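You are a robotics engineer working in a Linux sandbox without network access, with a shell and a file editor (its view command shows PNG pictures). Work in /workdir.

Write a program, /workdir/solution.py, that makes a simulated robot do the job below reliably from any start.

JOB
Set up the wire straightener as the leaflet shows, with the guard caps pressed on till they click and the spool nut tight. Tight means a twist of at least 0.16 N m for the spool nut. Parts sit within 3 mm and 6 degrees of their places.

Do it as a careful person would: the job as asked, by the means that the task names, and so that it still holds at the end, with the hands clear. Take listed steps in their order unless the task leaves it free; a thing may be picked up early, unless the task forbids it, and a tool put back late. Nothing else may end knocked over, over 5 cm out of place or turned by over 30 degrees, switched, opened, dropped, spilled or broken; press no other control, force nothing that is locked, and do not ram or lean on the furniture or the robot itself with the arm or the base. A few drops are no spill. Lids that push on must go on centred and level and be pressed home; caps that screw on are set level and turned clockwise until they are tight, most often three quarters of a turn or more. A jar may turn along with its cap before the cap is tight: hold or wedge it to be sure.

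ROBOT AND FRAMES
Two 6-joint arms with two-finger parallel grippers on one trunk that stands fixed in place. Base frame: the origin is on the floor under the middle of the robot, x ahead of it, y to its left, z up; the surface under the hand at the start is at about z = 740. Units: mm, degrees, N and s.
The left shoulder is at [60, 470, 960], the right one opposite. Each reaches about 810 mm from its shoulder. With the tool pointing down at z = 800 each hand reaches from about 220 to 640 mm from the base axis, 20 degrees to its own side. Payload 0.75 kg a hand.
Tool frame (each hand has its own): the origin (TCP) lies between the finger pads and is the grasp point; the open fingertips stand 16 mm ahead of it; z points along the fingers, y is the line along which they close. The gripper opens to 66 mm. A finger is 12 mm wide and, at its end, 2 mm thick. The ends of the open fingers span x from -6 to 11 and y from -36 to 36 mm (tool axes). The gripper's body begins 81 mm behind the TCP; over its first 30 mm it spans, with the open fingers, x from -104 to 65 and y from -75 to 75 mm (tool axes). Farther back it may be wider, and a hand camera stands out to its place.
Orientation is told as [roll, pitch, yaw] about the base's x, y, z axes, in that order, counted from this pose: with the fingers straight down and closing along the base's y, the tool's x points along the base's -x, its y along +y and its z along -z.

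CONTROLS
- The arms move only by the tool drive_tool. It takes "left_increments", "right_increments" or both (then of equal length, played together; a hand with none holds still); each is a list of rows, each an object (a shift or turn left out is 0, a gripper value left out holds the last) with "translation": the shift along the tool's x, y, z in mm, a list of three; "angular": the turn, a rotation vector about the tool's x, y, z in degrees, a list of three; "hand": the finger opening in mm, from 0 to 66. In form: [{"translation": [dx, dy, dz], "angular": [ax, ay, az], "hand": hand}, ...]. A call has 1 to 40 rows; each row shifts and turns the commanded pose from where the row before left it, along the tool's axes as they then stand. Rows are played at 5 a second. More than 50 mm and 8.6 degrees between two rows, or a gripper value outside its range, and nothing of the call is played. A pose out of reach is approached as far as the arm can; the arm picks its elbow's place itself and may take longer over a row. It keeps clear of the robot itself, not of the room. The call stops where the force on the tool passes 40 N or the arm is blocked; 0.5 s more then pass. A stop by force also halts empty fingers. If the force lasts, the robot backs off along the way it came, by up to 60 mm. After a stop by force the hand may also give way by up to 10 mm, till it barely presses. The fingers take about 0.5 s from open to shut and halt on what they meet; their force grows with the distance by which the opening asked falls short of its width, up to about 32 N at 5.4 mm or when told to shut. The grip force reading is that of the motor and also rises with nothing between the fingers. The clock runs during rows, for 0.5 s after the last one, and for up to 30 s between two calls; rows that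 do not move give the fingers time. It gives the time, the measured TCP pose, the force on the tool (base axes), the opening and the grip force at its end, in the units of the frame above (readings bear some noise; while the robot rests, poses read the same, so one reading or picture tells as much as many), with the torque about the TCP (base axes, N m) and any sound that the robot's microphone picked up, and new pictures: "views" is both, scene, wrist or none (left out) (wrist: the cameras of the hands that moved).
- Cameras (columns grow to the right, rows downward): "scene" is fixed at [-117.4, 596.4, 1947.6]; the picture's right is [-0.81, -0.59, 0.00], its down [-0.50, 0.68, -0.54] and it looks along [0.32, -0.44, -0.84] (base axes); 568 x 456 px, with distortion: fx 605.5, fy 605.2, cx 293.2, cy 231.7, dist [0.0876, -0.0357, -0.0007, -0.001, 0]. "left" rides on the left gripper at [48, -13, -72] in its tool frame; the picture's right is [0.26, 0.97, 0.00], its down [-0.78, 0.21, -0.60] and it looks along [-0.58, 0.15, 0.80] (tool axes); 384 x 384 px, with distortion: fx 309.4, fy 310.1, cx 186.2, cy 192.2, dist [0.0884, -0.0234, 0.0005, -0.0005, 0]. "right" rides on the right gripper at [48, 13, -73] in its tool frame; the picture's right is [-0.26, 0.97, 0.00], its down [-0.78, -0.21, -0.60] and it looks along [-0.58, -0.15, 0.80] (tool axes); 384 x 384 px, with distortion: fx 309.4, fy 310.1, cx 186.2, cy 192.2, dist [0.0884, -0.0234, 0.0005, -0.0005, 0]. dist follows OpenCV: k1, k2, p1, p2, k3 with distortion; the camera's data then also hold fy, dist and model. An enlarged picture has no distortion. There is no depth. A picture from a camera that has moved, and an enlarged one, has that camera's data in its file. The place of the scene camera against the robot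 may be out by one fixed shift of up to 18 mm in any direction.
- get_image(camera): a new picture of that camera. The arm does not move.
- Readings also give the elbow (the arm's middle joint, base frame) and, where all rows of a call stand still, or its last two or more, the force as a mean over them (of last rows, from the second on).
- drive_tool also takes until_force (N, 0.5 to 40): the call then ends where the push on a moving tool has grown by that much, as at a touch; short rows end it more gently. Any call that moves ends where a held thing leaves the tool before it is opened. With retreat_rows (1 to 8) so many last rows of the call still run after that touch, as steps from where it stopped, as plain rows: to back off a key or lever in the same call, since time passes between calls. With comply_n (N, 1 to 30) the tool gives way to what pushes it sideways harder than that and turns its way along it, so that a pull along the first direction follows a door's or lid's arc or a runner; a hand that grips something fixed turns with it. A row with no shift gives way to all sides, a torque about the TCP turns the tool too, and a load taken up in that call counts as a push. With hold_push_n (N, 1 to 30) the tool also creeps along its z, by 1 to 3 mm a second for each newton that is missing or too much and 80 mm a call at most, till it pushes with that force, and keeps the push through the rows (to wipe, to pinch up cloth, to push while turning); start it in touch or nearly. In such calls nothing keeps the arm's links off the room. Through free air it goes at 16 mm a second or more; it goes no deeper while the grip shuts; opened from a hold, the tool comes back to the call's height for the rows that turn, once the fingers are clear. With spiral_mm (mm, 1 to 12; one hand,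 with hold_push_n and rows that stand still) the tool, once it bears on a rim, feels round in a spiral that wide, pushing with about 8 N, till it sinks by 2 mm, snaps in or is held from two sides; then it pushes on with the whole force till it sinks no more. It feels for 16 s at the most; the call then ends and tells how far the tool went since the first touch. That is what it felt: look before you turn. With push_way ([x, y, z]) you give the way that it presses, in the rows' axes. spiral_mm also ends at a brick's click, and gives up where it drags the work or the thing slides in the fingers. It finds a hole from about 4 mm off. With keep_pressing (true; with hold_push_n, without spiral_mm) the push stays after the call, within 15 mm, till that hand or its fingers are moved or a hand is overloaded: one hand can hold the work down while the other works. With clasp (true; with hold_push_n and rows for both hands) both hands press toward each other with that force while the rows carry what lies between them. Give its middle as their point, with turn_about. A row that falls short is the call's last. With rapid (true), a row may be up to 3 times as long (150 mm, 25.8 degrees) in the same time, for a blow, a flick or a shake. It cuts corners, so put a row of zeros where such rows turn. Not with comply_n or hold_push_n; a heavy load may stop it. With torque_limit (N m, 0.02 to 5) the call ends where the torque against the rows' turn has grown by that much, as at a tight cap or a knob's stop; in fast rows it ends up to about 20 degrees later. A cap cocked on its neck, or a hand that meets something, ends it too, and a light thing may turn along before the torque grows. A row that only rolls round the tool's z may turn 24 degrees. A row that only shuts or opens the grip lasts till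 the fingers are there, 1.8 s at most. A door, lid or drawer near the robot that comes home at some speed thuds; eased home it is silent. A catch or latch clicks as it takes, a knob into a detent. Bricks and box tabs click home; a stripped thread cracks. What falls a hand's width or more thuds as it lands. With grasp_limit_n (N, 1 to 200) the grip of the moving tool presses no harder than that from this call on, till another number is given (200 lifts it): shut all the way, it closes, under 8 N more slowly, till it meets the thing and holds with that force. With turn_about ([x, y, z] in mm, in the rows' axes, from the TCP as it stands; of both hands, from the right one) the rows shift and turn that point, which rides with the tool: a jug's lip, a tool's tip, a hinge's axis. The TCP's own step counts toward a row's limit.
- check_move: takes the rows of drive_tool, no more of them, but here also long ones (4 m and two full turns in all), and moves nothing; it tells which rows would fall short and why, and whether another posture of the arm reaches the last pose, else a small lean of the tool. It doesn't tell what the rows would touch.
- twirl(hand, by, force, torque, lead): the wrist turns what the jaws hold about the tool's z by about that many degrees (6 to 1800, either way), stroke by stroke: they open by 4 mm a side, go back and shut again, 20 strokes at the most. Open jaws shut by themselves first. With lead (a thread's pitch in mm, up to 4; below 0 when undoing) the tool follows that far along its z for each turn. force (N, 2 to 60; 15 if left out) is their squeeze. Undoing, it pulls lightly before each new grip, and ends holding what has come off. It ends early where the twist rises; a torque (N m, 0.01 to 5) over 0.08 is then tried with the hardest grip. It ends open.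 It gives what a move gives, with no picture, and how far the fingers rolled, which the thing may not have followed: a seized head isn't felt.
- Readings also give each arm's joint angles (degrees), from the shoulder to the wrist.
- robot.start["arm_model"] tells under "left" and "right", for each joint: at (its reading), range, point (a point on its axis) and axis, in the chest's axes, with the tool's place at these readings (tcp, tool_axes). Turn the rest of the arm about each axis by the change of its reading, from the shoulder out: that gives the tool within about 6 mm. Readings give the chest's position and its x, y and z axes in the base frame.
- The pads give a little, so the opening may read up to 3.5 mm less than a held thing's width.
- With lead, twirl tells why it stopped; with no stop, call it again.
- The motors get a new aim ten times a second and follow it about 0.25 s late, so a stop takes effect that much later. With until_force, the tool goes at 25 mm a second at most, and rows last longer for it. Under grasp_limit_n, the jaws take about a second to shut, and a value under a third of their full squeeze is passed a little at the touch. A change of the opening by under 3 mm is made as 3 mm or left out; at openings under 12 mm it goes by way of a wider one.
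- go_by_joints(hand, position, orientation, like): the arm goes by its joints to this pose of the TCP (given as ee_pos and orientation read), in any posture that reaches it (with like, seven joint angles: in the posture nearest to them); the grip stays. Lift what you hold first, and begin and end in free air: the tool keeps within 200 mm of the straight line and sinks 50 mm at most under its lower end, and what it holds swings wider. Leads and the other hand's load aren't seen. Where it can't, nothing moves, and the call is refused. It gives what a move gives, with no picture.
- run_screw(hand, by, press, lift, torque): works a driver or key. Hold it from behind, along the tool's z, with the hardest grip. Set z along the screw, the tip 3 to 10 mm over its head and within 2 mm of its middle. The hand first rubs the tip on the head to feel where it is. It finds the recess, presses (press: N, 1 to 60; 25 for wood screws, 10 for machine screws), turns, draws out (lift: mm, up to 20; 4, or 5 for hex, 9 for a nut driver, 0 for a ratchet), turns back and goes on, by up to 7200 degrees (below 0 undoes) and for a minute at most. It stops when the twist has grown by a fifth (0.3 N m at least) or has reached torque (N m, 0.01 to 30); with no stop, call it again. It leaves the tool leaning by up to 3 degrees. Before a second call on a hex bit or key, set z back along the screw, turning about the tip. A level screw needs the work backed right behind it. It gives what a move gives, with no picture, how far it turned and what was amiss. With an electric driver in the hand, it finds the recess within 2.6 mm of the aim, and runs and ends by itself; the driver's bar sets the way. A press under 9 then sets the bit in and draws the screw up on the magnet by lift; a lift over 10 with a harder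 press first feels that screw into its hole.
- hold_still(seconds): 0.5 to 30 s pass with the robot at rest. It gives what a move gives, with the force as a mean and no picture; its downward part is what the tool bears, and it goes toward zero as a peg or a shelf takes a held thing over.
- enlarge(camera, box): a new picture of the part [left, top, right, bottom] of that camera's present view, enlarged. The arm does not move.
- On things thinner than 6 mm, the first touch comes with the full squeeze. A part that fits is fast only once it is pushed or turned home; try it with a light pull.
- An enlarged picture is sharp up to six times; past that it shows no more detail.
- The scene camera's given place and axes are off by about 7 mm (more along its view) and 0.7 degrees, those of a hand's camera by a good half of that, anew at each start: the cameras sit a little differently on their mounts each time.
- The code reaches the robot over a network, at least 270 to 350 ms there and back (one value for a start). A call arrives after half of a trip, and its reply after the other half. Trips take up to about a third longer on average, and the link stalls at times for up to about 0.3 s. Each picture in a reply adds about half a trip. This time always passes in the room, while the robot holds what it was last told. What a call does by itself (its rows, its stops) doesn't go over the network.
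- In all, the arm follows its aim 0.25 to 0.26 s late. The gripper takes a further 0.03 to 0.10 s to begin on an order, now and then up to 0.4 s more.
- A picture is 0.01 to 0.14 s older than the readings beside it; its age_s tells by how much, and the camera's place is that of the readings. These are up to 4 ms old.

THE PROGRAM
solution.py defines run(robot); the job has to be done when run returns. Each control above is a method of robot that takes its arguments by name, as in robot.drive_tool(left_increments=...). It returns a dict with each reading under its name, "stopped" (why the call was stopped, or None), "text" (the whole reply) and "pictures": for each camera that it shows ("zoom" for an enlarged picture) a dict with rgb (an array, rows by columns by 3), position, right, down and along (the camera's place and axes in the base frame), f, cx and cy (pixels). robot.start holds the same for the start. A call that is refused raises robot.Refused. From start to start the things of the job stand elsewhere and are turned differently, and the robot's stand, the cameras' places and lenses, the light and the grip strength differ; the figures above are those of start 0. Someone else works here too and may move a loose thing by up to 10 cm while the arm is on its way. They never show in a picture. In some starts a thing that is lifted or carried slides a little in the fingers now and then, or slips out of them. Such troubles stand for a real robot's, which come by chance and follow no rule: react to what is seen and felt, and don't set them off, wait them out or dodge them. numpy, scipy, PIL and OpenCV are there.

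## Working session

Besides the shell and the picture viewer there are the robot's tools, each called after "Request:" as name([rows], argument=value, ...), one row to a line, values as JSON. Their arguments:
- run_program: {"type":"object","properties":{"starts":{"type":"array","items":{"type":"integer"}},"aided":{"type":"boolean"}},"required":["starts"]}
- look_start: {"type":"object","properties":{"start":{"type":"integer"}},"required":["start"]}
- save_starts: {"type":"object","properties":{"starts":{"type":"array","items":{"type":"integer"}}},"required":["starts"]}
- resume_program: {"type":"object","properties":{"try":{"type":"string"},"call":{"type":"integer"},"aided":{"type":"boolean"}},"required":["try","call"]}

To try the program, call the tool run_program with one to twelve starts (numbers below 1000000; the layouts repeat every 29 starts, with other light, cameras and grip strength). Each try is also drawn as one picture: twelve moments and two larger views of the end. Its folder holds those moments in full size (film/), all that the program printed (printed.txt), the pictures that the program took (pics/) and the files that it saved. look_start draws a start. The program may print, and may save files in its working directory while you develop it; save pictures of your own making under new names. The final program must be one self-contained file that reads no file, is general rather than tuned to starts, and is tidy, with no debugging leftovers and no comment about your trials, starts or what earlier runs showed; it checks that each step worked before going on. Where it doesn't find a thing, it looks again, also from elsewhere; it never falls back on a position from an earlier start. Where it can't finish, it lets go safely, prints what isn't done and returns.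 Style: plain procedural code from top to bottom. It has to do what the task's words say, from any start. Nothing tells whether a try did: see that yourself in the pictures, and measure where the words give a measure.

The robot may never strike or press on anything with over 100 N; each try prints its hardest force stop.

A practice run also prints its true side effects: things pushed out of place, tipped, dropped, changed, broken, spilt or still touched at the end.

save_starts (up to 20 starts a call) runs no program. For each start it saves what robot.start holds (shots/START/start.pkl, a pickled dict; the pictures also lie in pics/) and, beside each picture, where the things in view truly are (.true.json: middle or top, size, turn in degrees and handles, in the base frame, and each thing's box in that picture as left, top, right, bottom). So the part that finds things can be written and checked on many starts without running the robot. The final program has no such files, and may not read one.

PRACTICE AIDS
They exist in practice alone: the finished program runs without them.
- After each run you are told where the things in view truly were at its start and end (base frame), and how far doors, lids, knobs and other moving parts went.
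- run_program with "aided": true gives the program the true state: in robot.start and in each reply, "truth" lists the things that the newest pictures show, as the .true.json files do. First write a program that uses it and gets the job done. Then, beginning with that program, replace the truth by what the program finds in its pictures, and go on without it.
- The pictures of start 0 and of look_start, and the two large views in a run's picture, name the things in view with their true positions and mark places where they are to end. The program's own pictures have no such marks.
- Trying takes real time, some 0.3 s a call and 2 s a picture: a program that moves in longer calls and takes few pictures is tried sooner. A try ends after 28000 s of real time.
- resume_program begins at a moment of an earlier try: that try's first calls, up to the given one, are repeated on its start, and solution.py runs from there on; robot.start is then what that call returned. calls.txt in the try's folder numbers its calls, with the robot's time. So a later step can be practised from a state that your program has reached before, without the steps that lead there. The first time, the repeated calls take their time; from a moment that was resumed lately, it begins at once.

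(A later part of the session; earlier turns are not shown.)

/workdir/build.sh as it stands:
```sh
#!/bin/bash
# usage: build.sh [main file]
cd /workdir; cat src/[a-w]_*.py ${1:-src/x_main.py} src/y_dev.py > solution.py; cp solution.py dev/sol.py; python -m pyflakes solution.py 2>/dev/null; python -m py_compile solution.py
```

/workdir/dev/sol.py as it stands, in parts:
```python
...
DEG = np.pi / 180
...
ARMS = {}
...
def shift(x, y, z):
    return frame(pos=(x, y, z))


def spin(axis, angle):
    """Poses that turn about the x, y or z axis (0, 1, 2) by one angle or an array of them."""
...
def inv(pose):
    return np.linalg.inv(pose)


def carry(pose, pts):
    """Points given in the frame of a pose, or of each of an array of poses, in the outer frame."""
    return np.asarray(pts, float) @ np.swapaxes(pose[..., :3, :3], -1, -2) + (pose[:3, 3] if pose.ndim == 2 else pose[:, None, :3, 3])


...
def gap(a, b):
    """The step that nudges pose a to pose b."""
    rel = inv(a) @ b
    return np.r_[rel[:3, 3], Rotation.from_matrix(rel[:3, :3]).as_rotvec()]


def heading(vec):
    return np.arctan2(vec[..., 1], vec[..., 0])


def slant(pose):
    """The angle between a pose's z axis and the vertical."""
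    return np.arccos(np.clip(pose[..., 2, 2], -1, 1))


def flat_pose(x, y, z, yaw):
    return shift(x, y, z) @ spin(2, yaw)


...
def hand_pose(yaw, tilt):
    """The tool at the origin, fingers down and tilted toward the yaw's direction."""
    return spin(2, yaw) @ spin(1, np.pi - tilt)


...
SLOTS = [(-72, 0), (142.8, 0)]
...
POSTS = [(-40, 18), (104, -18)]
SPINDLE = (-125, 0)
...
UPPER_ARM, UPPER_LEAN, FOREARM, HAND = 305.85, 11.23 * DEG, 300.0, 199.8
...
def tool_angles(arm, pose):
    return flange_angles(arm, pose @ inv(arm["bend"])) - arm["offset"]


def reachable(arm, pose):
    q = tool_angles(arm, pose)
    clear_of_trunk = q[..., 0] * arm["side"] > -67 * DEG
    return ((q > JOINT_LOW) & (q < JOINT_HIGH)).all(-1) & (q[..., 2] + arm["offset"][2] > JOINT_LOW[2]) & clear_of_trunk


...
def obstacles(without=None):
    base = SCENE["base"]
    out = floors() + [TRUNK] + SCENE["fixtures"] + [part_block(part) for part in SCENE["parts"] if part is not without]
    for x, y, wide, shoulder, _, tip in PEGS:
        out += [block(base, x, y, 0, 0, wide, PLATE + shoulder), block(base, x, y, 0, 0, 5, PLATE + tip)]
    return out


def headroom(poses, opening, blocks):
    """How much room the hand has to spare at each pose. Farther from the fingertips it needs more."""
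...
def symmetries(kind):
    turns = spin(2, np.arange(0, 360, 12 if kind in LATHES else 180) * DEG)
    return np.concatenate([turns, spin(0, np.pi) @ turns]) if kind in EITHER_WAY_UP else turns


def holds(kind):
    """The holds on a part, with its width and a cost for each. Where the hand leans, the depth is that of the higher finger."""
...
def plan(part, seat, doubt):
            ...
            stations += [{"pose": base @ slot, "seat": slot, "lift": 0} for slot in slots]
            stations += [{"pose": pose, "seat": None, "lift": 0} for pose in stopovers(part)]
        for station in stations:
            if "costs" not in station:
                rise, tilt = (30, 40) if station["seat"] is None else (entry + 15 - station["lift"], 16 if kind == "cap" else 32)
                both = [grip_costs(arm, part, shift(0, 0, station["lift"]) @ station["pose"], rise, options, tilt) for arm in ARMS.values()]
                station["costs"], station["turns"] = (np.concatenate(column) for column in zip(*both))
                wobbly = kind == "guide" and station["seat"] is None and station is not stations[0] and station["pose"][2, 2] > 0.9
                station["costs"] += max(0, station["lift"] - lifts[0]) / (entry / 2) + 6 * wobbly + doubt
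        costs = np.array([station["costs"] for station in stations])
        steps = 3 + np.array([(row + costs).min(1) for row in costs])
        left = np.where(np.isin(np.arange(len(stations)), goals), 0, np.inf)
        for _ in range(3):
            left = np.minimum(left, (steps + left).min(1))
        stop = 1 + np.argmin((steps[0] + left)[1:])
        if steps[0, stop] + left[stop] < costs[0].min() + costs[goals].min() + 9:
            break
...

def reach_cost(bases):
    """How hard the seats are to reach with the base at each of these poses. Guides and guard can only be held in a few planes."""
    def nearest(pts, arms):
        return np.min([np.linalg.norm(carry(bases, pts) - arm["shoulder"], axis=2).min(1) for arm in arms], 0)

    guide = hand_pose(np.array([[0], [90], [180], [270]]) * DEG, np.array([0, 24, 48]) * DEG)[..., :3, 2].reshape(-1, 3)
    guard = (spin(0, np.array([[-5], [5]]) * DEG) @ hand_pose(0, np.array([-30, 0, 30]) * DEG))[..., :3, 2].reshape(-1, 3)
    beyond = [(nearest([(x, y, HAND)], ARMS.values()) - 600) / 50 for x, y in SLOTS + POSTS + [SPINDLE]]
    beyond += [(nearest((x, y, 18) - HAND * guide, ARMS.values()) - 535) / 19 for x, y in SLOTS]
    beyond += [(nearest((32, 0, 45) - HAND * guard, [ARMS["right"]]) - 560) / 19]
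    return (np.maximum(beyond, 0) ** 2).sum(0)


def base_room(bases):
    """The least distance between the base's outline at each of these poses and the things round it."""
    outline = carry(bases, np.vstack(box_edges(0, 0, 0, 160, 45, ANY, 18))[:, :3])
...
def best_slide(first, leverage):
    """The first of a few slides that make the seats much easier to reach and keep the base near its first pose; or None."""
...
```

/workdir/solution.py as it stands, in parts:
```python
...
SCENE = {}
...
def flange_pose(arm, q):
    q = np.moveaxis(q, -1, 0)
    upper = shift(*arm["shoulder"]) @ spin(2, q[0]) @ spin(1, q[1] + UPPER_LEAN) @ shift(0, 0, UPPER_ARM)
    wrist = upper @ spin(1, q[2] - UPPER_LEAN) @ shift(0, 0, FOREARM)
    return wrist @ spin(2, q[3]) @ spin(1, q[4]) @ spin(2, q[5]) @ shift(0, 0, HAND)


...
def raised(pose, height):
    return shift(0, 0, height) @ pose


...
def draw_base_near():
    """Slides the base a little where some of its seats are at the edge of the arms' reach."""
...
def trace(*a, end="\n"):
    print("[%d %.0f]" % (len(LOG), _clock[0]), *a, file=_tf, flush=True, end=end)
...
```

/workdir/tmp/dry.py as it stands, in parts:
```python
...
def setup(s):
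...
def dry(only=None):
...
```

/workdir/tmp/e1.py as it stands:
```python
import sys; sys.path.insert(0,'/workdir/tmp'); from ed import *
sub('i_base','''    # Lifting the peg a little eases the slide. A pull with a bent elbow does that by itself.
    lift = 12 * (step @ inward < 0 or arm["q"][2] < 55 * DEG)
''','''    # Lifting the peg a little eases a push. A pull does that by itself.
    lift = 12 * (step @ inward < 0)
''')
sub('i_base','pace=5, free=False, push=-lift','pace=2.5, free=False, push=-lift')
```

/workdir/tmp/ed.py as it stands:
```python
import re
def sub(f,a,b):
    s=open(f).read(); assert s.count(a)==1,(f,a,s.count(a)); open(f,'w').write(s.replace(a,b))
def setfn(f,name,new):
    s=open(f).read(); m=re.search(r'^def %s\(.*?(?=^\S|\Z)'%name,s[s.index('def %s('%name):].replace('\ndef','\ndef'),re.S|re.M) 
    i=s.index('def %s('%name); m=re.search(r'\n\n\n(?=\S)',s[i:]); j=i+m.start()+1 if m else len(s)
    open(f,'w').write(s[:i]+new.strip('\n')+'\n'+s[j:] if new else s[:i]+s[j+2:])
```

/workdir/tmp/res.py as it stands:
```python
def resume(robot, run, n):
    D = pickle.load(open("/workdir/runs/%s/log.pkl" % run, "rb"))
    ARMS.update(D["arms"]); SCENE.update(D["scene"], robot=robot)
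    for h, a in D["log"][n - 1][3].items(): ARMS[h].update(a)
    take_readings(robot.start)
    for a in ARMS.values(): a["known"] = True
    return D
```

```bash
cd /workdir; sed -i 's/^def sub(f,a,b):/def _p(f): return f if "\/" in f else "\/workdir\/src\/"+f+".py"\ndef sub(f,a,b):\n    f=_p(f)/; s/^def setfn(f,name,new):/def setfn(f,name,new):\n    f=_p(f)/' tmp/ed.py; ./py tmp/e1.py; ./build.sh; cat tmp/res.py >> solution.py; cat >> solution.py <<'EOF'

def _run(robot):
    D = resume(robot, "023_start162", 94)
    SCENE["base"] = [p for p in D["pics"] if p["call"] <= 94][-1]["base"]
    draw_base_near()
EOF
grep -n "lift = 12" -B2 -A3 solution.py
```

```text
1732-    inward = unit((arm["shoulder"] - goal[:3, 3]) * (1, 1, 0))
1733-    # Lifting the peg a little eases a push. A pull does that by itself.
1734:    lift = 12 * (step @ inward < 0)
1735-    for _ in range(2 * held):
1736-        reply = straight(arm, shift(*lead) @ goal, pace=2.5, free=False, push=-lift)
1737-        trace("dragged", np.round(off(arm, goal), 1), arm["force"], arm["width"])
```

Request:
resume_program(try="023_start162", call=94)

```text
start 162: the program ran to its end; ended at 301 s after 43 calls; force stops 0; side effects: none; picture: runs/025_start162/film.png
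truly, at the start (base frame, mm): straightener base middle [550.0, -26.0, 779.0], turned 11.0 degrees; brake ring middle [708.0, 429.0, 752.0], turned 123.0 degrees; wire spool middle [580.0, 259.0, 766.0], turned 20.0 degrees; brass roller middle [534.0, -213.0, 758.0], turned -59.0 degrees; nylon roller middle [674.0, -201.0, 758.0], turned -2.0 degrees; brass roller middle [597.0, -176.0, 750.0], turned 9.0 degrees; nylon roller middle [460.0, -439.0, 749.0], turned -158.0 degrees; brass roller middle [503.0, -402.0, 758.0], turned 89.0 degrees; roller guard middle [675.0, -320.0, 764.0], turned -90.0 degrees; wire guide middle [515.0, 290.0, 773.0], turned -87.0 degrees; wire guide middle [519.0, 225.0, 773.0], turned -87.0 degrees; spool nut middle [492.0, 178.0, 751.0], turned 168.0 degrees; guard cap middle [477.0, 459.0, 748.0], turned -153.0 degrees; guard cap middle [601.0, 464.0, 748.0], turned 15.0 degrees; spool board middle [589.0, 314.0, 751.0], turned -87.0 degrees; roller board middle [595.0, -320.0, 750.0], turned -90.0 degrees
truly, at the end (base frame, mm): straightener base middle [481.0, 7.0, 779.0], turned 53.0 degrees; brake ring middle [708.0, 429.0, 752.0], turned 123.0 degrees; wire spool middle [580.0, 259.0, 766.0], turned 20.0 degrees; brass roller middle [534.0, -213.0, 758.0], turned -59.0 degrees; nylon roller middle [674.0, -201.0, 758.0], turned -2.0 degrees; brass roller middle [597.0, -176.0, 750.0], turned 9.0 degrees; nylon roller middle [460.0, -439.0, 749.0], turned -158.0 degrees; brass roller middle [503.0, -402.0, 758.0], turned 89.0 degrees; roller guard middle [675.0, -320.0, 764.0], turned -90.0 degrees; wire guide middle [515.0, 290.0, 773.0], turned -87.0 degrees; wire guide middle [519.0, 225.0, 773.0], turned -87.0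 degrees; spool nut middle [492.0, 178.0, 751.0], turned 168.0 degrees; guard cap middle [477.0, 459.0, 748.0], turned -153.0 degrees; guard cap middle [601.0, 464.0, 748.0], turned 15.0 degrees; roller board middle [595.0, -320.0, 750.0], turned -90.0 degrees; spool board middle [589.0, 314.0, 751.0], turned -87.0 degrees
```

```bash
cd /workdir; cat runs/025*/trace.txt | cut -c1-170
```

```text
[0 0] cost 202.50188509619701 [0 0] better place (np.float64(18.4), array([-33., -25.,   0.,   0.,   0.,  10.]), array([-81.,  31.,   0.,   0.,   0.,  45.]))
[0 0] drag right [-125.    0.   24.] [-21.57 -52.51   0.  ] 2.1 tilt 8 yaw 105 q2 61
[5 210] dragged [7.9 4.5 2.2] [ 21.2  22.6 -11.9] 9.7
[6 212] dragged [ 3.2 -3.   2.9] [ 20.7  21.5 -14.2] 9.7
[11 219] spot 525 -59 [316.  88.] [np.float64(0.75), np.float64(0.48)]
[11 219] cost 81.51060046917384 [11 219] better place (np.float64(17.5), array([-48., -18.,   0.,   0.,   0.,  14.]), array([-79.,  17.,   0.,   0.,   0.,  42.]))
[11 219] drag left [76.  10.5 23. ] [-12.3   13.26   0.  ] 6.8 tilt 48 yaw 0 q2 50
[18 241] dragged [11.3  8.3  3.7] [ 27.6 -20.2 -13.8] 7.6
[23 248] spot 525 -48 [316.  95.] [np.float64(0.81), np.float64(0.45)]
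[23 248] cost 103.89618728072813 [23 248] better place (np.float64(13.9), array([-54.,  12.,   0.,   0.,   0.,  25.]), array([-77.,  36.,   0.,   0.,   0.,  46.]))
[23 248] drag left [76.  10.5 23. ] [-38.72  37.81   0.  ] 6.8 tilt 44 yaw 0 q2 48
[28 265] dragged [8.3 2.7 0.7] [ 23.1 -19.1 -13. ] 7.6
[29 267] dragged [5.5 5.9 0.6] [ 22.9 -18.1 -13. ] 7.6
[34 275] spot 494 -31 [286.  95.] [np.float64(0.82), np.float64(0.82), np.float64(0.82), np.float64(0.45), np.float64(0.41), np.float64(0.46)]
[34 275] cost 16.848610795268286 [34 275] better place (np.float64(7.0), array([-70.,  44.,   0.,   0.,   0.,  43.]), array([-70.,  44.,   0.,   0.,   0.,  43.]))
[34 275] drag left [104. -18.  24.] [-51.53  51.18   0.  ] 6.4 tilt 40 yaw 15 q2 49
[38 292] dragged [ 7.   3.6 -1.9] [ 20.1 -17.5 -12.7] 13.7
[43 300] spot 483 10 [318.  93.] [np.float64(0.89), np.float64(0.47)]
[43 300] cost 4.817303356785291 [43 300] better place False
[43 300] real 123
```

```bash
cd /workdir; ./build.sh; cat dev/dry.py 2>/dev/null || cat tmp/dry.py; cat > tmp/t40.py <<'EOF'
from dry import *
import io
from multiprocessing import Pool
def one(s):
    sol._tf=io.StringIO()
    setup(s); first=SCENE['base']; n=0
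    for k in range(24):
        m=best_slide(first,.42)
        if m is None: break
        n+=1; SCENE['base']=m[2]
    bases=SCENE['base'][None]
    guide = hand_pose(np.array([[0], [90], [180], [270]]) * DEG, np.array([0, 24, 48]) * DEG)[..., :3, 2].reshape(-1, 3)
    d=np.array([[np.linalg.norm(carry(bases,(x,y,18)-HAND*guide)-arm['shoulder'],axis=2).min(1)[0] for x,y in SLOTS] for arm in ARMS.values()])
    relay=min(d[0].max(),max(d[1].max(),d[0].min()))
    return '%2d drags %d moved %s cost %.1f  d %s relay %.0f  '%(s,n,np.round(gap(first,SCENE['base'])/np.r_[1,1,1,DEG,DEG,DEG])[[0,1,5]],reach_cost(bases)[0],np.round(d).ravel(),relay)+dry(('guide',))
if __name__=='__main__':
    with Pool(4) as P:
        for r in P.imap(one,list(map(int,sys.argv[1:])) or range(29)): print(r,flush=True)
EOF
time ./py tmp/t40.py
```

```text
from ol import *
KIND={'brake ring':'ring','wire spool':'spool','roller guard':'guard','wire guide':'guide','spool nut':'nut','guard cap':'cap','brass roller':'brass roller','nylon roller':'nylon roller'}
def setup(s):
    D=load('016_start25')
    for a in ARMS.values(): a['offset']=np.zeros(6); a['bend']=np.eye(4)
    T=truth(s); t=[t for t in T if 'base' in t['name']][0]
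    B=[flat_pose(b['centre'][0]+4,b['centre'][1],BOARD,((b['yaw']+45)%90-45)*DEG) for n in ('spool board','roller board') for b in [b for b in T if b['name']==n][:1]]
    SCENE['boards']=B; SCENE['base']=flat_pose(t['centre'][0]+4,t['centre'][1],PLATE,t['yaw']*DEG); SCENE['parts']=[]
    front=min(b[0,3] for b in B)
    SCENE['fixtures']=[block(B[0], -75, -52.5, 17, 60, 0, 763), (400, B[1][1, 3] - 500, 0, 900, 200, 0, 2000)]+[block(B[1], 80, y, 41, 6, 0, 761) for y in (-42, 42)]
    SCENE['spots']=np.array([(x,y,TABLE) for x in np.arange(front-200,front+150,16) for y in np.arange(-500,500,16)])
    for t in T:
        if t['name'] in KIND:
            k=KIND[t['name']]; c=np.add(t['centre'],(4,0,0)); P=flat_pose(*c,t['yaw']*DEG)@spin(0,t['tilt']*DEG*(t['tilt']>12))
            if k=='guide': P=P@shift(0,0,-11)
            if not any(p['kind']==k and np.linalg.norm(p['pose'][:3,3]-P[:3,3])<15 for p in SCENE['parts']): SCENE['parts'].append({'kind':k,'pose':P,'seat':None,'worth':1})
def dry(only=None):
    out=[]
    slots = sorted((shift(x, y, 0) for x, y in SLOTS), key=lambda slot: -np.linalg.norm((SCENE["base"] @ slot)[:3, 3] - ARMS["left"]["shoulder"]))
    for kind,seat in [('guide',s) for s in slots]+STEPS[2:]:
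        L=loose_parts(kind)
        if not L: out.append(kind+' none'); continue
        p=L[0]; txt=kind[:3]+':'
        for k in range(4 if only is None or kind in only else 0):
            m=plan(p,seat,0)
            if m is None: txt+=' FAIL'; break
            a,b=p['pose']@m['grip'],m['pose']@m['put']
            txt+=' %s%.0f(%d>%d)'%(m['arm']['hand'][0],m['cost'],180-slant(a)/DEG,180-slant(b)/DEG)
            p['pose']=m['pose']
            if m['seat'] is not None and np.allclose(m['seat'],seat): break
        p['pose']=SCENE['base']@seat; p['seat']=seat
        if len(txt)>4: out.append(txt)
    return ' | '.join(out)
if __name__=='__main__':
    for s in map(int,sys.argv[1:]):
        setup(s); print(s,'%.1f'%reach_cost(SCENE['base'][None])[0],dry(('guard','guide')),flush=True)
 0 drags 0 moved [-0.  0.  0.] cost 0.0  d [492. 328. 376. 532.] relay 492  gui: l10(18>18) | gui: l6(0>0)
 1 drags 0 moved [0. 0. 0.] cost 0.0  d [588. 377. 429. 456.] relay 456  gui: l15(6>6) r9(11>11) | gui: l6(6>6)
 2 drags 0 moved [-0.  0.  0.] cost 0.0  d [404. 546. 466. 279.] relay 466  gui: l12(30>30) | gui: l7(6>6)
 3 drags 2 moved [-14. -83. -27.] cost 1.2  d [484. 673. 540. 440.] relay 540  gui: l18(18>18) r10(30>30) | gui: l7(18>18)
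 4 drags 4 moved [ -8. -84.  23.] cost 1.3  d [488. 682. 438. 528.] relay 528  gui: l17(18>18) r9(30>30) | gui: l8(18>18)
 5 drags 1 moved [ 11.  26. -12.] cost 0.8  d [584. 374. 451. 469.] relay 469  gui: l16(0>0) r10(24>24) | gui: l6(6>6)
 6 drags 0 moved [ 0.  0. -0.] cost 1.3  d [487. 606. 581. 397.] relay 581  gui: l24(11>11) r6(11>11) | gui: l7(24>24)
 7 drags 0 moved [-0.  0.  0.] cost 0.3  d [495. 643. 603. 446.] relay 603  gui: l24(0>0) r6(11>11) | gui: l7(18>18)
 8 drags 0 moved [-0. -0.  0.] cost 0.0  d [386. 581. 525. 378.] relay 525  gui: l16(6>6) r9(24>24) | gui: l7(6>6)
 9 drags 1 moved [-27. -24. -12.] cost 0.4  d [506. 648. 391. 528.] relay 528  gui: l17(18>18) r9(30>30) | gui: l8(18>18)
10 drags 0 moved [ 0.  0. -0.] cost 0.0  d [386. 551. 508. 370.] relay 508  gui: l18(6>6) r11(18>18) | gui: l7(6>6)
11 drags 0 moved [-0.  0.  0.] cost 0.0  d [482. 630. 474. 316.] relay 482  gui: l15(11>11) r8(11>11) | gui: l7(11>11)
12 drags 0 moved [0. 0. 0.] cost 0.0  d [560. 420. 351. 547.] relay 547  gui: l24(0>0) r7(11>11) | gui: l6(0>0)
13 drags 0 moved [ 0. -0.  0.] cost 0.2  d [494. 636. 599. 445.] relay 599  gui: l24(6>6) r6(6>6) | gui: l7(11>11)
14 drags 0 moved [ 0. -0.  0.] cost 0.0  d [441. 594. 521. 334.] relay 521  gui: l22(11>11) r15(24>24) | gui: l7(11>11)
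15 drags 0 moved [-0.  0.  0.] cost 0.0  d [481. 626. 482. 333.] relay 482  gui: l16(11>11) r9(11>11) | gui: l7(11>11)
16 drags 0 moved [0. 0. 0.] cost 0.3  d [488. 657. 542. 388.] relay 542  gui: l18(18>18) r10(30>30) | gui: l7(18>18)
17 drags 4 moved [-71.  38.  42.] cost 0.6  d [511. 472. 411. 624.] relay 511  gui: l11(24>24) | gui: l7(18>18)
18 drags 0 moved [-0.  0.  0.] cost 0.4  d [537. 543. 439. 247.] relay 537  gui: l17(35>35) r7(6>6) | gui: l10(35>35)
19 drags 0 moved [0. 0. 0.] cost 2.4  d [541. 684. 402. 556.] relay 556  gui: l21(29>29) r11(30>30) | gui: l9(29>29)
20 drags 0 moved [0. 0. 0.] cost 0.2  d [470. 643. 568. 429.] relay 568  gui: l20(11>11) r13(36>36) | gui: l7(11>11) | cap none
21 drags 0 moved [ 0. -0.  0.] cost 0.0  d [386. 560. 506. 362.] relay 506  gui: l17(6>6) r10(18>18) | gui: l7(6>6)
22 drags 0 moved [-0.  0.  0.] cost 0.0  d [378. 559. 511. 362.] relay 511  gui: l17(6>6) r10(17>17) | gui: l7(6>6)
23 drags 0 moved [-0.  0.  0.] cost 2.2  d [469. 679. 454. 492.] relay 492  gui: l16(18>18) r8(24>24) | gui: l7(18>18)
24 drags 0 moved [0. 0. 0.] cost 0.0  d [368. 563. 536. 383.] relay 536  gui: l17(6>6) r10(24>24) | gui: l7(6>6) | nut none
25 drags 1 moved [ 23. -25.  12.] cost 0.3  d [476. 395. 594. 433.] relay 476  gui: l7(18>18) | gui: l7(6>6)
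26 drags 0 moved [0. 0. 0.] cost 0.0  d [505. 346. 408. 554.] relay 505  gui: l11(18>18) | gui: l6(0>0)
27 drags 1 moved [ 19. -25.  12.] cost 0.4  d [474. 421. 578. 400.] relay 474  gui: l7(18>18) | gui: l7(6>6)
28 drags 0 moved [ 0.  0. -0.] cost 0.0  d [508. 654. 502. 357.] relay 508  gui: l17(18>18) r9(24>24) | gui: l8(18>18)
real	0m47.864s
user	1m30.803s
sys	0m1.067s
```

```bash
cd /workdir; cat > tmp/e1.py <<'EOF'
import sys; sys.path.insert(0,'/workdir/tmp'); from ed import *
setfn('i_base','reach_cost','''
def reach_cost(bases):
    """How hard the seats are to reach with the base at each of these poses. Guides and guard can only be held in a few planes,
    and a guide for a slot that the left hand can't reach has to be passed to the right hand in the other slot."""
    def spans(pts):
        return [np.linalg.norm(carry(bases, pts) - arm["shoulder"], axis=2).min(1) for arm in ARMS.values()]

    guide = hand_pose(np.array([[0], [90], [180], [270]]) * DEG, np.array([0, 24, 48]) * DEG)[..., :3, 2].reshape(-1, 3)
    guard = (spin(0, np.array([[-5], [5]]) * DEG) @ hand_pose(0, np.array([-30, 0, 30]) * DEG))[..., :3, 2].reshape(-1, 3)
    slots = np.array([spans((x, y, 18) - HAND * guide) for x, y in SLOTS])
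    beyond = [(np.min(spans([(x, y, HAND)]), 0) - 600) / 50 for x, y in SLOTS + POSTS + [SPINDLE]]
    beyond += [(span - 535) / 19 for span in (slots[:, 0].min(0), slots.max(0).min(0))]
    beyond += [(spans((32, 0, 45) - HAND * guard)[1] - 560) / 19]
    return (np.maximum(beyond, 0) ** 2).sum(0)
''')
sub('g_plan','6 * wobbly','12 * wobbly')
EOF
./py tmp/e1.py; ./build.sh; sed -i "s|txt+=' %s%.0f(%d>%d)'%(m\['arm'\]\['hand'\]\[0\],m\['cost'\],180-slant(a)/DEG,180-slant(b)/DEG)|txt+=' %s%.0f(%d>%d)%s'%(m['arm']['hand'][0],m['cost'],180-slant(a)/DEG,180-slant(b)/DEG,'TABLE'*(m['seat'] is None))|" dev/dry.py tmp/dry.py 2>/dev/null; ./py tmp/t40.py
```

```text
 0 drags 0 moved [-0.  0.  0.] cost 0.0  d [492. 328. 376. 532.] relay 492  gui: l10(18>18) | gui: l6(0>0)
 1 drags 0 moved [0. 0. 0.] cost 0.0  d [588. 377. 429. 456.] relay 456  gui: l15(6>6) r9(11>11) | gui: l6(6>6)
 2 drags 0 moved [-0.  0.  0.] cost 0.0  d [404. 546. 466. 279.] relay 466  gui: l12(30>30) | gui: l7(6>6)
 3 drags 2 moved [-14. -83. -27.] cost 1.3  d [484. 673. 540. 440.] relay 540  gui: l18(18>18) r10(30>30) | gui: l7(18>18)
 4 drags 4 moved [ -8. -84.  23.] cost 1.3  d [488. 682. 438. 528.] relay 528  gui: l17(18>18) r9(30>30) | gui: l8(18>18)
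 5 drags 1 moved [ 11.  26. -12.] cost 0.8  d [584. 374. 451. 469.] relay 469  gui: l16(0>0) r10(24>24) | gui: l6(6>6)
 6 drags 1 moved [-12. -19.  -8.] cost 1.8  d [468. 556. 582. 377.] relay 556  gui: l12(36>36) | gui: l7(18>18)
 7 drags 1 moved [ 25. -34. -10.] cost 1.1  d [494. 642. 551. 408.] relay 551  gui: l32(48>42)TABLE r17(42>48) | gui: l7(18>18)
 8 drags 0 moved [-0. -0.  0.] cost 0.0  d [386. 581. 525. 378.] relay 525  gui: l16(6>6) r9(24>24) | gui: l7(6>6)
 9 drags 1 moved [-27. -24. -12.] cost 0.4  d [506. 648. 391. 528.] relay 528  gui: l17(18>18) r9(30>30) | gui: l8(18>18)
10 drags 0 moved [ 0.  0. -0.] cost 0.0  d [386. 551. 508. 370.] relay 508  gui: l18(6>6) r11(18>18) | gui: l7(6>6)
11 drags 0 moved [-0.  0.  0.] cost 0.0  d [482. 630. 474. 316.] relay 482  gui: l15(11>11) r8(11>11) | gui: l7(11>11)
12 drags 0 moved [0. 0. 0.] cost 0.4  d [560. 420. 351. 547.] relay 547  gui: l36(0>0)TABLE r7(11>11) | gui: l6(0>0)
13 drags 2 moved [ 17. -41. -13.] cost 0.4  d [471. 624. 545. 390.] relay 545  gui: l32(48>42)TABLE r17(42>48) | gui: l7(11>11)
14 drags 0 moved [ 0. -0.  0.] cost 0.0  d [441. 594. 521. 334.] relay 521  gui: l22(11>11) r15(24>24) | gui: l7(11>11)
15 drags 0 moved [-0.  0.  0.] cost 0.0  d [481. 626. 482. 333.] relay 482  gui: l16(11>11) r9(11>11) | gui: l7(11>11)
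16 drags 0 moved [0. 0. 0.] cost 0.5  d [488. 657. 542. 388.] relay 542  gui: l18(18>18) r10(30>30) | gui: l7(18>18)
17 drags 4 moved [-71.  38.  42.] cost 0.6  d [511. 472. 411. 624.] relay 511  gui: l11(24>24) | gui: l7(18>18)
18 drags 0 moved [-0.  0.  0.] cost 0.4  d [537. 543. 439. 247.] relay 537  gui: l17(35>35) r7(6>6) | gui: l10(35>35)
19 drags 0 moved [0. 0. 0.] cost 2.5  d [541. 684. 402. 556.] relay 556  gui: l21(29>29) r11(30>30) | gui: l9(29>29)
20 drags 0 moved [0. 0. 0.] cost 3.2  d [470. 643. 568. 429.] relay 568  gui: l20(11>11) r13(36>36) | gui: l7(11>11) | cap none
21 drags 0 moved [ 0. -0.  0.] cost 0.0  d [386. 560. 506. 362.] relay 506  gui: l17(6>6) r10(18>18) | gui: l7(6>6)
22 drags 0 moved [-0.  0.  0.] cost 0.0  d [378. 559. 511. 362.] relay 511  gui: l17(6>6) r10(17>17) | gui: l7(6>6)
23 drags 0 moved [-0.  0.  0.] cost 2.2  d [469. 679. 454. 492.] relay 492  gui: l16(18>18) r8(24>24) | gui: l7(18>18)
24 drags 0 moved [0. 0. 0.] cost 0.0  d [368. 563. 536. 383.] relay 536  gui: l17(6>6) r10(24>24) | gui: l7(6>6) | nut none
25 drags 1 moved [ 23. -25.  12.] cost 0.3  d [476. 395. 594. 433.] relay 476  gui: l7(18>18) | gui: l7(6>6)
26 drags 0 moved [0. 0. 0.] cost 0.0  d [505. 346. 408. 554.] relay 505  gui: l11(18>18) | gui: l6(0>0)
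27 drags 1 moved [ 19. -25.  12.] cost 0.4  d [474. 421. 578. 400.] relay 474  gui: l7(18>18) | gui: l7(6>6)
28 drags 0 moved [ 0.  0. -0.] cost 0.0  d [508. 654. 502. 357.] relay 508  gui: l17(18>18) r9(24>24) | gui: l8(18>18)
```

```bash
cd /workdir; cat src/c_models.py | head -40; cat > tmp/t41.py <<'EOF'
from dry import *
setup(13)
base=SCENE['base']; SCENE['parts']=[]
fr,wd,own=holds('guide')
for x,y in SLOTS:
    poses=base@shift(x,y,0)@symmetries('guide')[:,None]@fr
    for w in np.unique(wd):
        P=poses[:,wd==w].reshape(-1,4,4); P=P[P[:,2,2]<-0.55]
        ok=headroom(P,w+7,obstacles())>0
        L=(inv(base)@P[ok])
        d=-L[:,:3,2]; cam=L[:,:3,0]
        ax=0 if np.abs(d[:,0]).max()>0.01 else 1
        for c in (1,-1):
            m=np.sign(cam[:,ax])==c
            t=np.degrees(np.arcsin(d[m,ax]))
            print('slot',x,'width',w,'axis',ax,'cam side',c,'tilt range',t.min().round(),t.max().round())
EOF
./py tmp/t41.py
```

```text
# ---------------------------------------------------------------- the parts, the base and the hand
# Turned parts have their origin in the middle and z along the bore. A guide has it at its shoulder, x across its faces.
# The base has its origin in the middle of the plate's top, x away from the spindle and y away from the label.

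ROLLER = [(4.2, -9), (10.6, -9), (11, -8.6), (11, -1.16), (10, 0), (11, 1.16), (11, 8.6), (10.6, 9), (4.2, 9)], (1, 3, 5, 7)
LATHES = {
    "brass roller": ROLLER,
    "nylon roller": ROLLER,
    "cap": ([(4, -8), (9, -8), (9, 5.6), (8.3, 7.3), (7, 8), (0, 8)], (1, 4)),
    "ring": ([(5.55, -5), (20, -5), (20, 5), (5.55, 5)], (1, 2)),
    "spool": ([(5.65, -17), (26.64, -17), (27, -16.64), (27, -14.25), (25.2, -14.25), (25.2, 14.25), (27, 14.25),
               (27, 16.64), (26.64, 17), (5.65, 17)], (1, 8)),
    "nut": ([(4.3, -8), (8.5, -8), (8.5, -2.25), (14.2, -2.25), (14.2, 8), (4.3, 8)], (1, 3, 4)),
}
GUIDE_OUTLINE = [(9 * np.cos(a), 24 + 9 * np.sin(a)) for a in np.arange(0, 181, 15) * DEG] + [(-9, 0), (9, 0)]
SLOTS = [(-72, 0), (142.8, 0)]
BACK_PINS = [(-12, 10.5), (32, 10.5), (76, 10.5)]
FRONT_PINS = [(10, -10.5), (54, -10.5)]
POSTS = [(-40, 18), (104, -18)]
SPINDLE = (-125, 0)
# radius round the z axis, lowest and highest z, width in the grip, height of the grip
SIZES = {"brass roller": (11, -9, 9, 22, 0), "nylon roller": (11, -9, 9, 22, 0), "cap": (9, -8, 8, 18, 2), "ring": (20, -5, 5, 40, 0),
         "spool": (27, -17, 17, 54, 4), "nut": (14.2, -8, 8, 28.4, 3), "guide": (9, -11, 33, 18, 18), "guard": (88, -3, 3, 56, 0)}
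EITHER_WAY_UP = ("brass roller", "nylon roller", "ring", "spool")
# x, y, radius of the shoulder, its height, radius of the tip, its height
PEGS = ([(*p, 7, 12.8, 2.9, 30.7) for p in BACK_PINS + FRONT_PINS] + [(*p, 7, 32.2, 2.4, 48.2) for p in POSTS]
        + [(*SPINDLE, 0, 0, 2.85, 59)])


def guide_edges(eye):
    order = [1, 2, 0]
    eye = eye[order]
    rows = prism_edges(GUIDE_OUTLINE, 4, eye, 1.3, (-0.6, -0.5, 1))
    if abs(unit(eye)[2]) > 0.3:
        rows.append(circle_edge((0, 22, 4 * np.sign(eye[2])), 4.5, 24, (1, 0, 0)))
    rows = np.vstack(rows)
    rows[:, :9] = rows[:, :9].reshape(-1, 3, 3)[:, :, np.argsort(order)].reshape(-1, 9)
    return rows
slot -72 width 8 axis 1 cam side 1 tilt range -54.0 54.0
slot -72 width 8 axis 1 cam side -1 tilt range -54.0 54.0
slot -72 width 18 axis 0 cam side 1 tilt range -48.0 24.0
slot -72 width 18 axis 0 cam side -1 tilt range -54.0 18.0
slot 142.8 width 8 axis 1 cam side 1 tilt range -54.0 54.0
slot 142.8 width 8 axis 1 cam side -1 tilt range -54.0 54.0
slot 142.8 width 18 axis 0 cam side 1 tilt range -18.0 54.0
slot 142.8 width 18 axis 0 cam side -1 tilt range -30.0 54.0
```

```bash
cd /workdir; cat > tmp/e1.py <<'EOF'
import sys; sys.path.insert(0,'/workdir/tmp'); from ed import *
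sub('i_base','spans((x, y, 18) - HAND * guide) for x, y in SLOTS','spans((x, y, 18) - HAND * guide[guide[:, 0] * np.sign(x) < 0.5]) for x, y in SLOTS')
sub('i_base','''and a guide for a slot that the left hand can't reach has to be passed to the right hand in the other slot.''','''and the posts are in the way of some. A guide for a slot that the left hand can't reach changes hands in the other slot.''')
EOF
./py tmp/e1.py; ./build.sh; sed -i 's/(x,y,18)-HAND\*guide)/(x,y,18)-HAND*guide[guide[:, 0] * np.sign(x) < 0.5])/' tmp/t40.py; ./py tmp/t40.py
```

```text
 0 drags 0 moved [-0.  0.  0.] cost 0.5  d [548. 328. 376. 586.] relay 548  gui: l10(18>18) | gui: l6(0>0)
 1 drags 0 moved [0. 0. 0.] cost 0.0  d [652. 377. 429. 456.] relay 456  gui: l15(6>6) r9(11>11) | gui: l6(6>6)
 2 drags 0 moved [-0.  0.  0.] cost 0.0  d [404. 595. 527. 279.] relay 527  gui: l12(30>30) | gui: l7(6>6)
 3 drags 2 moved [-14. -83. -27.] cost 1.3  d [484. 734. 540. 440.] relay 540  gui: l18(18>18) r10(30>30) | gui: l7(18>18)
 4 drags 4 moved [ -8. -84.  23.] cost 1.3  d [488. 744. 438. 528.] relay 528  gui: l17(18>18) r9(30>30) | gui: l8(18>18)
 5 drags 1 moved [ 11.  26. -12.] cost 0.8  d [649. 374. 451. 469.] relay 469  gui: l16(0>0) r10(24>24) | gui: l6(6>6)
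 6 drags 1 moved [-12. -19.  -8.] cost 1.8  d [468. 556. 645. 377.] relay 556  gui: l12(36>36) | gui: l7(18>18)
 7 drags 3 moved [ 11. -62.  13.] cost 0.0  d [422. 675. 531. 401.] relay 531  gui: l16(11>11) r9(30>30) | gui: l7(6>6)
 8 drags 0 moved [-0. -0.  0.] cost 0.0  d [386. 643. 525. 378.] relay 525  gui: l16(6>6) r9(24>24) | gui: l7(6>6)
 9 drags 1 moved [-27. -24. -12.] cost 0.4  d [506. 696. 391. 528.] relay 528  gui: l17(18>18) r9(30>30) | gui: l8(18>18)
10 drags 0 moved [ 0.  0. -0.] cost 1.7  d [386. 607. 559. 370.] relay 559  gui: l18(6>6) r11(18>18) | gui: l7(6>6)
11 drags 0 moved [-0.  0.  0.] cost 0.0  d [482. 662. 529. 316.] relay 529  gui: l15(11>11) r8(11>11) | gui: l7(11>11)
12 drags 0 moved [0. 0. 0.] cost 1.7  d [560. 420. 351. 609.] relay 560  gui: l36(0>0)TABLE r7(11>11) | gui: l6(0>0)
13 drags 4 moved [  5. -69.  16.] cost 0.0  d [400. 658. 531. 400.] relay 531  gui: l16(6>6) r9(30>30) | gui: l7(6>6)
14 drags 1 moved [-16. -17.  -8.] cost 0.2  d [416. 543. 591. 320.] relay 543  gui: l36(0>0)TABLE r6(11>11) | gui: l7(11>11)
15 drags 0 moved [-0.  0.  0.] cost 0.0  d [481. 667. 535. 333.] relay 535  gui: l16(11>11) r9(11>11) | gui: l7(11>11)
16 drags 0 moved [0. 0. 0.] cost 0.5  d [488. 713. 542. 388.] relay 542  gui: l18(18>18) r10(30>30) | gui: l7(18>18)
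17 drags 4 moved [-71.  38.  42.] cost 0.6  d [511. 472. 411. 689.] relay 511  gui: l11(24>24) | gui: l7(18>18)
18 drags 0 moved [-0.  0.  0.] cost 0.4  d [537. 543. 500. 247.] relay 537  gui: l17(35>35) r7(6>6) | gui: l10(35>35)
19 drags 0 moved [0. 0. 0.] cost 2.5  d [541. 730. 402. 556.] relay 556  gui: l21(29>29) r11(30>30) | gui: l9(29>29)
20 drags 0 moved [0. 0. 0.] cost 3.2  d [470. 700. 568. 429.] relay 568  gui: l20(11>11) r13(36>36) | gui: l7(11>11) | cap none
21 drags 0 moved [ 0. -0.  0.] cost 0.8  d [386. 618. 552. 362.] relay 552  gui: l17(6>6) r10(18>18) | gui: l7(6>6)
22 drags 0 moved [-0.  0.  0.] cost 0.3  d [378. 618. 546. 362.] relay 546  gui: l17(6>6) r10(17>17) | gui: l7(6>6)
23 drags 0 moved [-0.  0.  0.] cost 2.2  d [469. 744. 454. 492.] relay 492  gui: l16(18>18) r8(24>24) | gui: l7(18>18)
24 drags 0 moved [0. 0. 0.] cost 0.0  d [368. 625. 536. 383.] relay 536  gui: l17(6>6) r10(24>24) | gui: l7(6>6) | nut none
25 drags 1 moved [ 23. -25.  12.] cost 0.3  d [476. 395. 648. 433.] relay 476  gui: l7(18>18) | gui: l7(6>6)
26 drags 0 moved [0. 0. 0.] cost 1.7  d [560. 346. 408. 606.] relay 560  gui: l11(18>18) | gui: l6(0>0)
27 drags 1 moved [ 19. -25.  12.] cost 0.4  d [474. 421. 636. 400.] relay 474  gui: l7(18>18) | gui: l7(6>6)
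28 drags 0 moved [ 0.  0. -0.] cost 0.3  d [508. 704. 545. 357.] relay 545  gui: l17(18>18) r9(24>24) | gui: l8(18>18)
```

```bash
cd /workdir; cat > tmp/t41.py <<'EOF'
from dry import *
for s,mv,hand,k in ((12,None,'left',0),(14,(-16,-17,-8),'left',1),(26,None,'left',0),(10,None,'right',0)):
    setup(s); arm=ARMS[hand]
    if mv: SCENE['base']=SCENE['base']@flat_pose(mv[0],mv[1],0,mv[2]*DEG)
    base=SCENE['base']; x,y=SLOTS[k]
    print(s,hand,np.round((base@shift(x,y,0))[:3,3]),round(heading(base[:,0])/DEG))
    fr,wd,own=holds('guide')
    poses=(base@shift(x,y,0)@symmetries('guide')[:,None]@fr)
    W=np.broadcast_to(wd,poses.shape[:2]).ravel(); poses=poses.reshape(-1,4,4)
    q=tool_angles(arm,poses)/DEG; q2=tool_angles(arm,shift(0,0,26)@poses)/DEG
    m=(poses[:,2,2]<-0.55)&(q[:,2]>38)&(np.abs(np.tile(own,2)-0.15)<0.2)
    for P,a,b,w in zip(poses[m],q[m],q2[m],W[m]):
        print('  w',w,'tilt',round(180-slant(P)/DEG),np.round(a),np.round(b[[2,4]]),reachable(arm,P),'%.1f'%headroom(P[None],w+7,obstacles())[0])
EOF
./py tmp/t41.py
```

```text
12 left [ 381. -110.  758.] 69
  w 8 tilt 54 [-73.  60.  62.  70.  42.  79.] [63. 43.] False -1.5
  w 8 tilt 48 [-72.  60.  59.  58.  43.  91.] [60. 44.] False -0.4
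  w 8 tilt 42 [-70.  60.  55.  46.  45. 103.] [55. 47.] False 0.8
  w 8 tilt 36 [-69.  62.  49.  35.  49. 113.] [49. 51.] False 0.5
  w 8 tilt 30 [-68.  65.  41.  26.  56. 122.] [41. 58.] False 0.3
  w 18 tilt 54 [-48.  66.  50. -63.  54. -82.] [51. 55.] True -4.0
  w 18 tilt 48 [-49.  66.  47. -54.  55. -90.] [48. 56.] True -2.1
  w 18 tilt 42 [-50.  66.  43. -44.  57. -99.] [43. 58.] True -2.5
  w 8 tilt 30 [-67.  65.  38.  26.  57. -57.] [38. 60.] False 0.1
  w 8 tilt 36 [-69.  62.  47.  35.  50. -66.] [47. 52.] False 0.3
  w 8 tilt 42 [-70.  61.  53.  45.  45. -76.] [54. 47.] False 0.3
  w 8 tilt 48 [-71.  60.  58.  57.  43. -87.] [59. 44.] False 0.6
  w 8 tilt 54 [-72.  60.  61.  69.  42. -99.] [62. 43.] False 0.7
  w 18 tilt 42 [-51.  66.  41. -44.  57.  80.] [42. 59.] True -2.9
  w 18 tilt 48 [-49.  66.  46. -53.  55.  89.] [47. 56.] True -3.0
  w 18 tilt 54 [-48.  66.  49. -62.  54.  97.] [50. 55.] True -3.3
14 left [ 350. -114.  758.] -117
  w 8 tilt 24 [-68.  64.  39.  18.  59. -48.] [39. 62.] False 2.1
  w 8 tilt 30 [-70.  60.  49.  26.  51. -56.] [49. 53.] False 2.7
  w 8 tilt 36 [-71.  58.  56.  36.  44. -65.] [56. 46.] False 2.5
  w 8 tilt 42 [-72.  57.  62.  48.  40. -77.] [62. 42.] False 3.0
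  w 8 tilt 48 [-73.  56.  66.  61.  38. -90.] [66. 39.] False 3.1
  w 8 tilt 54 [ -74.   57.   69.   75.   38. -104.] [70. 39.] False 3.6
  w 18 tilt 36 [-54.  66.  39. -36.  62.  77.] [39. 64.] False -1.6
  w 18 tilt 42 [-53.  65.  44. -45.  59.  84.] [44. 60.] True -1.3
  w 18 tilt 48 [-51.  65.  48. -54.  57.  92.] [48. 59.] True -1.9
  w 18 tilt 54 [-50.  65.  50. -62.  57. 100.] [51. 58.] True -2.3
  w 8 tilt 54 [-75.  57.  70.  76.  38.  75.] [71. 39.] False 0.1
  w 8 tilt 48 [-74.  56.  67.  62.  38.  88.] [67. 39.] False 0.0
  w 8 tilt 42 [-72.  56.  63.  49.  39. 102.] [63. 41.] False 0.2
  w 8 tilt 36 [-71.  58.  58.  37.  43. 113.] [58. 46.] False 0.7
  w 8 tilt 30 [-70.  60.  51.  27.  50. 123.] [51. 52.] False 1.5
  w 8 tilt 24 [-69.  63.  42.  19.  58. 131.] [42. 61.] False 3.1
  w 18 tilt 54 [-50.  66.  50. -62.  57. -79.] [52. 58.] True -4.0
  w 18 tilt 48 [-51.  65.  48. -54.  57. -87.] [49. 59.] True -3.5
  w 18 tilt 42 [-52.  65.  45. -45.  58. -94.] [46. 60.] True -3.2
  w 18 tilt 36 [ -54.   66.   40.  -37.   61. -102.] [41. 63.] False -1.8
26 left [373. -79. 758.] 94
  w 8 tilt 54 [-76.  69.  43.  59.  69.  77.] [45. 70.] False -1.5
  w 8 tilt 48 [-74.  68.  43.  52.  68.  82.] [44. 69.] False -0.4
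  w 8 tilt 42 [-73.  67.  41.  45.  68.  87.] [42. 70.] False 0.8
  w 8 tilt 36 [-71.  67.  39.  38.  69.  93.] [39. 71.] False 0.5
  w 18 tilt 54 [-52.  50.  84. -95.  27. -62.] [85. 27.] True -4.0
  w 18 tilt 48 [-52.  50.  81. -76.  25. -82.] [81. 26.] True -2.1
  w 18 tilt 42 [ -53.   50.   77.  -54.   26. -103.] [77. 28.] True -2.5
  w 18 tilt 36 [ -54.   51.   72.  -37.   31. -121.] [72. 33.] True -2.2
  w 18 tilt 30 [ -55.   52.   66.  -24.   38. -133.] [66. 41.] True -2.8
  w 18 tilt 24 [ -56.   55.   59.  -16.   47. -141.] [58. 49.] True -2.8
  w 18 tilt 18 [ -57.   58.   50.  -10.   57. -147.] [49. 59.] True -2.0
  w 8 tilt 42 [-73.  67.  41.  45.  68. -92.] [41. 70.] False 0.3
  w 8 tilt 48 [-74.  67.  42.  52.  68. -98.] [43. 69.] False 0.6
  w 8 tilt 54 [ -75.   69.   43.   58.   69. -103.] [45. 70.] False 0.7
  w 18 tilt 18 [-58.  60.  47. -10.  58.  33.] [46. 61.] True 0.5
  w 18 tilt 24 [-57.  55.  57. -16.  48.  38.] [56. 50.] True -0.6
  w 18 tilt 30 [-56.  53.  64. -24.  39.  46.] [64. 42.] True -1.6
  w 18 tilt 36 [-55.  51.  71. -36.  32.  58.] [71. 34.] True -2.4
  w 18 tilt 42 [-54.  50.  76. -53.  27.  75.] [76. 29.] True -2.9
  w 18 tilt 48 [-53.  50.  80. -74.  25.  96.] [80. 26.] True -3.0
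  w 18 tilt 54 [-52.  50.  83. -94.  27. 116.] [84. 27.] True -3.3
10 right [362.  80. 758.] -88
  w 8 tilt 30 [ 70.  63.  43. -31.  65.  79.] [43. 67.] False 5.7
  w 8 tilt 36 [ 72.  62.  48. -39.  62.  86.] [48. 64.] False 7.0
  w 8 tilt 42 [ 73.  62.  51. -46.  61.  92.] [51. 63.] False 8.2
  w 8 tilt 48 [ 75.  62.  53. -54.  61.  99.] [54. 62.] False 9.1
  w 8 tilt 54 [ 76.  64.  54. -62.  62. 105.] [55. 63.] False 8.6
  w 18 tilt 54 [51. 51. 82. 89. 32. 64.] [83. 32.] True -4.0
  w 18 tilt 48 [52. 50. 79. 73. 30. 81.] [80. 31.] True -2.1
  w 18 tilt 42 [53. 50. 76. 55. 31. 98.] [76. 33.] True -2.5
  w 18 tilt 36 [ 54.  51.  71.  39.  35. 114.] [71. 37.] True -2.2
  w 18 tilt 30 [ 55.  52.  66.  27.  40. 126.] [65. 43.] True -2.8
  w 18 tilt 24 [ 57.  55.  59.  18.  48. 134.] [58. 51.] True -2.8
  w 18 tilt 18 [ 58.  58.  50.  12.  57. 141.] [49. 60.] True -2.0
  w 18 tilt 12 [ 59.  63.  38.   7.  68. 145.] [37. 71.] False -0.9
  w 8 tilt 54 [ 76.  64.  54. -62.  62. -74.] [56. 63.] False 1.6
  w 8 tilt 48 [ 75.  63.  53. -55.  61. -80.] [54. 62.] False 1.5
  w 8 tilt 42 [ 74.  62.  51. -47.  61. -87.] [52. 62.] False 1.8
  w 8 tilt 36 [ 72.  62.  49. -39.  62. -93.] [49. 64.] False 2.3
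  w 8 tilt 30 [  70.   63.   45.  -31.   64. -100.] [44. 67.] False 3.2
  w 8 tilt 24 [  69.   64.   39.  -24.   68. -106.] [39. 71.] False 4.8
  w 18 tilt 18 [ 58.  59.  48.  12.  59. -39.] [47. 62.] True 0.5
  w 18 tilt 24 [ 57.  55.  57.  18.  49. -45.] [56. 52.] True -0.6
  w 18 tilt 30 [ 56.  53.  64.  27.  41. -53.] [64. 44.] True -1.6
  w 18 tilt 36 [ 54.  51.  70.  38.  35. -65.] [70. 37.] True -2.4
  w 18 tilt 42 [ 53.  50.  75.  54.  31. -80.] [75. 33.] True -2.9
  w 18 tilt 48 [ 52.  50.  79.  71.  30. -98.] [79. 31.] True -3.0
  w 18 tilt 54 [  51.   51.   82.   88.   32. -114.] [82. 32.] True -3.3
```

```bash
cd /workdir; grep -l "check_move" tmp/*.py dev/*.py runs/*/solution.py 2>/dev/null | head; ls runs/001* ; grep -n "def park" -A22 src/e_calib.py src/*.py | head -40
```

```text
runs/005_start21/solution.py
src/e_calib.py:33:def park(arm):
src/e_calib.py-34-    return travel(arm, shift(300, 400 * arm["side"], 950) @ hand_pose(0, 0))
src/e_calib.py-35-
src/e_calib.py-36-
src/e_calib.py-37-def take_turn(arm):
src/e_calib.py-38-    """Parks the other arm, if it is out over the table's middle, and gives this one."""
src/e_calib.py-39-    for other in ARMS.values():
src/e_calib.py-40-        if other is not arm and other["read"][1, 3] * other["side"] < 330:
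src/e_calib.py-41-            park(other)
src/e_calib.py-42-    return arm
src/e_calib.py-43-
src/e_calib.py-44-
src/e_calib.py-45-def look_at(arm, target, pitch, distance):
src/e_calib.py-46-    """Takes an empty hand to where its camera sees the target from the shoulder's side, pitch degrees off the vertical."""
src/e_calib.py-47-    travel(take_turn(arm), within_reach(arm, aim(arm, target, outward(arm, target), pitch * DEG, distance)), 66)
src/e_calib.py-48-
src/e_calib.py-49-
src/e_calib.py-50-def find_mount(arm):
src/e_calib.py-51-    """Finds where the camera sits on the hand from the outlines of the fingers."""
src/e_calib.py-52-    views = []
src/e_calib.py-53-    for opening in (14, 40, 66):
src/e_calib.py-54-        set_fingers(arm, opening, 3)
src/e_calib.py-55-        pic = snap(arm, fingers=False)
--
src/e_calib.py:33:def park(arm):
src/e_calib.py-34-    return travel(arm, shift(300, 400 * arm["side"], 950) @ hand_pose(0, 0))
src/e_calib.py-35-
src/e_calib.py-36-
src/e_calib.py-37-def take_turn(arm):
src/e_calib.py-38-    """Parks the other arm, if it is out over the table's middle, and gives this one."""
src/e_calib.py-39-    for other in ARMS.values():
src/e_calib.py-40-        if other is not arm and other["read"][1, 3] * other["side"] < 330:
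src/e_calib.py-41-            park(other)
src/e_calib.py-42-    return arm
src/e_calib.py-43-
src/e_calib.py-44-
src/e_calib.py-45-def look_at(arm, target, pitch, distance):
src/e_calib.py-46-    """Takes an empty hand to where its camera sees the target from the shoulder's side, pitch degrees off the vertical."""
src/e_calib.py-47-    travel(take_turn(arm), within_reach(arm, aim(arm, target, outward(arm, target), pitch * DEG, distance)), 66)
src/e_calib.py-48-ls: cannot access 'runs/001*': No such file or directory
```

```bash
cd /workdir; ./build.sh; cat tmp/res.py >> solution.py; cat >> solution.py <<'EOF'

def _run(robot):
    D = resume(robot, "023_start158", 90)
    for arm in ARMS.values():
        s = arm["side"]
        for q1, q2, q3, q4 in ((60, 55, 46, 45), (56, 66, 61, 38), (63, 43, 31, 65), (45, 70, 0, 65), (30, 90, 0, 60)):
            out = []
            for q0 in (64, 67, 70, 73, 76, 80, 85):
                q = np.array([-q0 * s, q1, q2, q3 * s, q4, 90 * s]) * DEG
                goal = flange_pose(arm, q)
                mid = raised(flange_pose(arm, q * (0.7, 1, 1, 1, 1, 1)), 60)
                rows = [gap(arm["command"], mid), gap(mid, raised(goal, 30)), gap(raised(goal, 30), goal)]
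                r = robot.check_move(**{arm["hand"] + "_increments": [{"translation": a[:3].tolist(), "angular": (a[3:] / DEG).tolist()} for a in rows]})
                trace(arm["hand"], q0, q1, q2, np.round(goal[:3, 3]), r["text"][:230].replace("\n", " | "))
EOF
```

```text
(no output)
```

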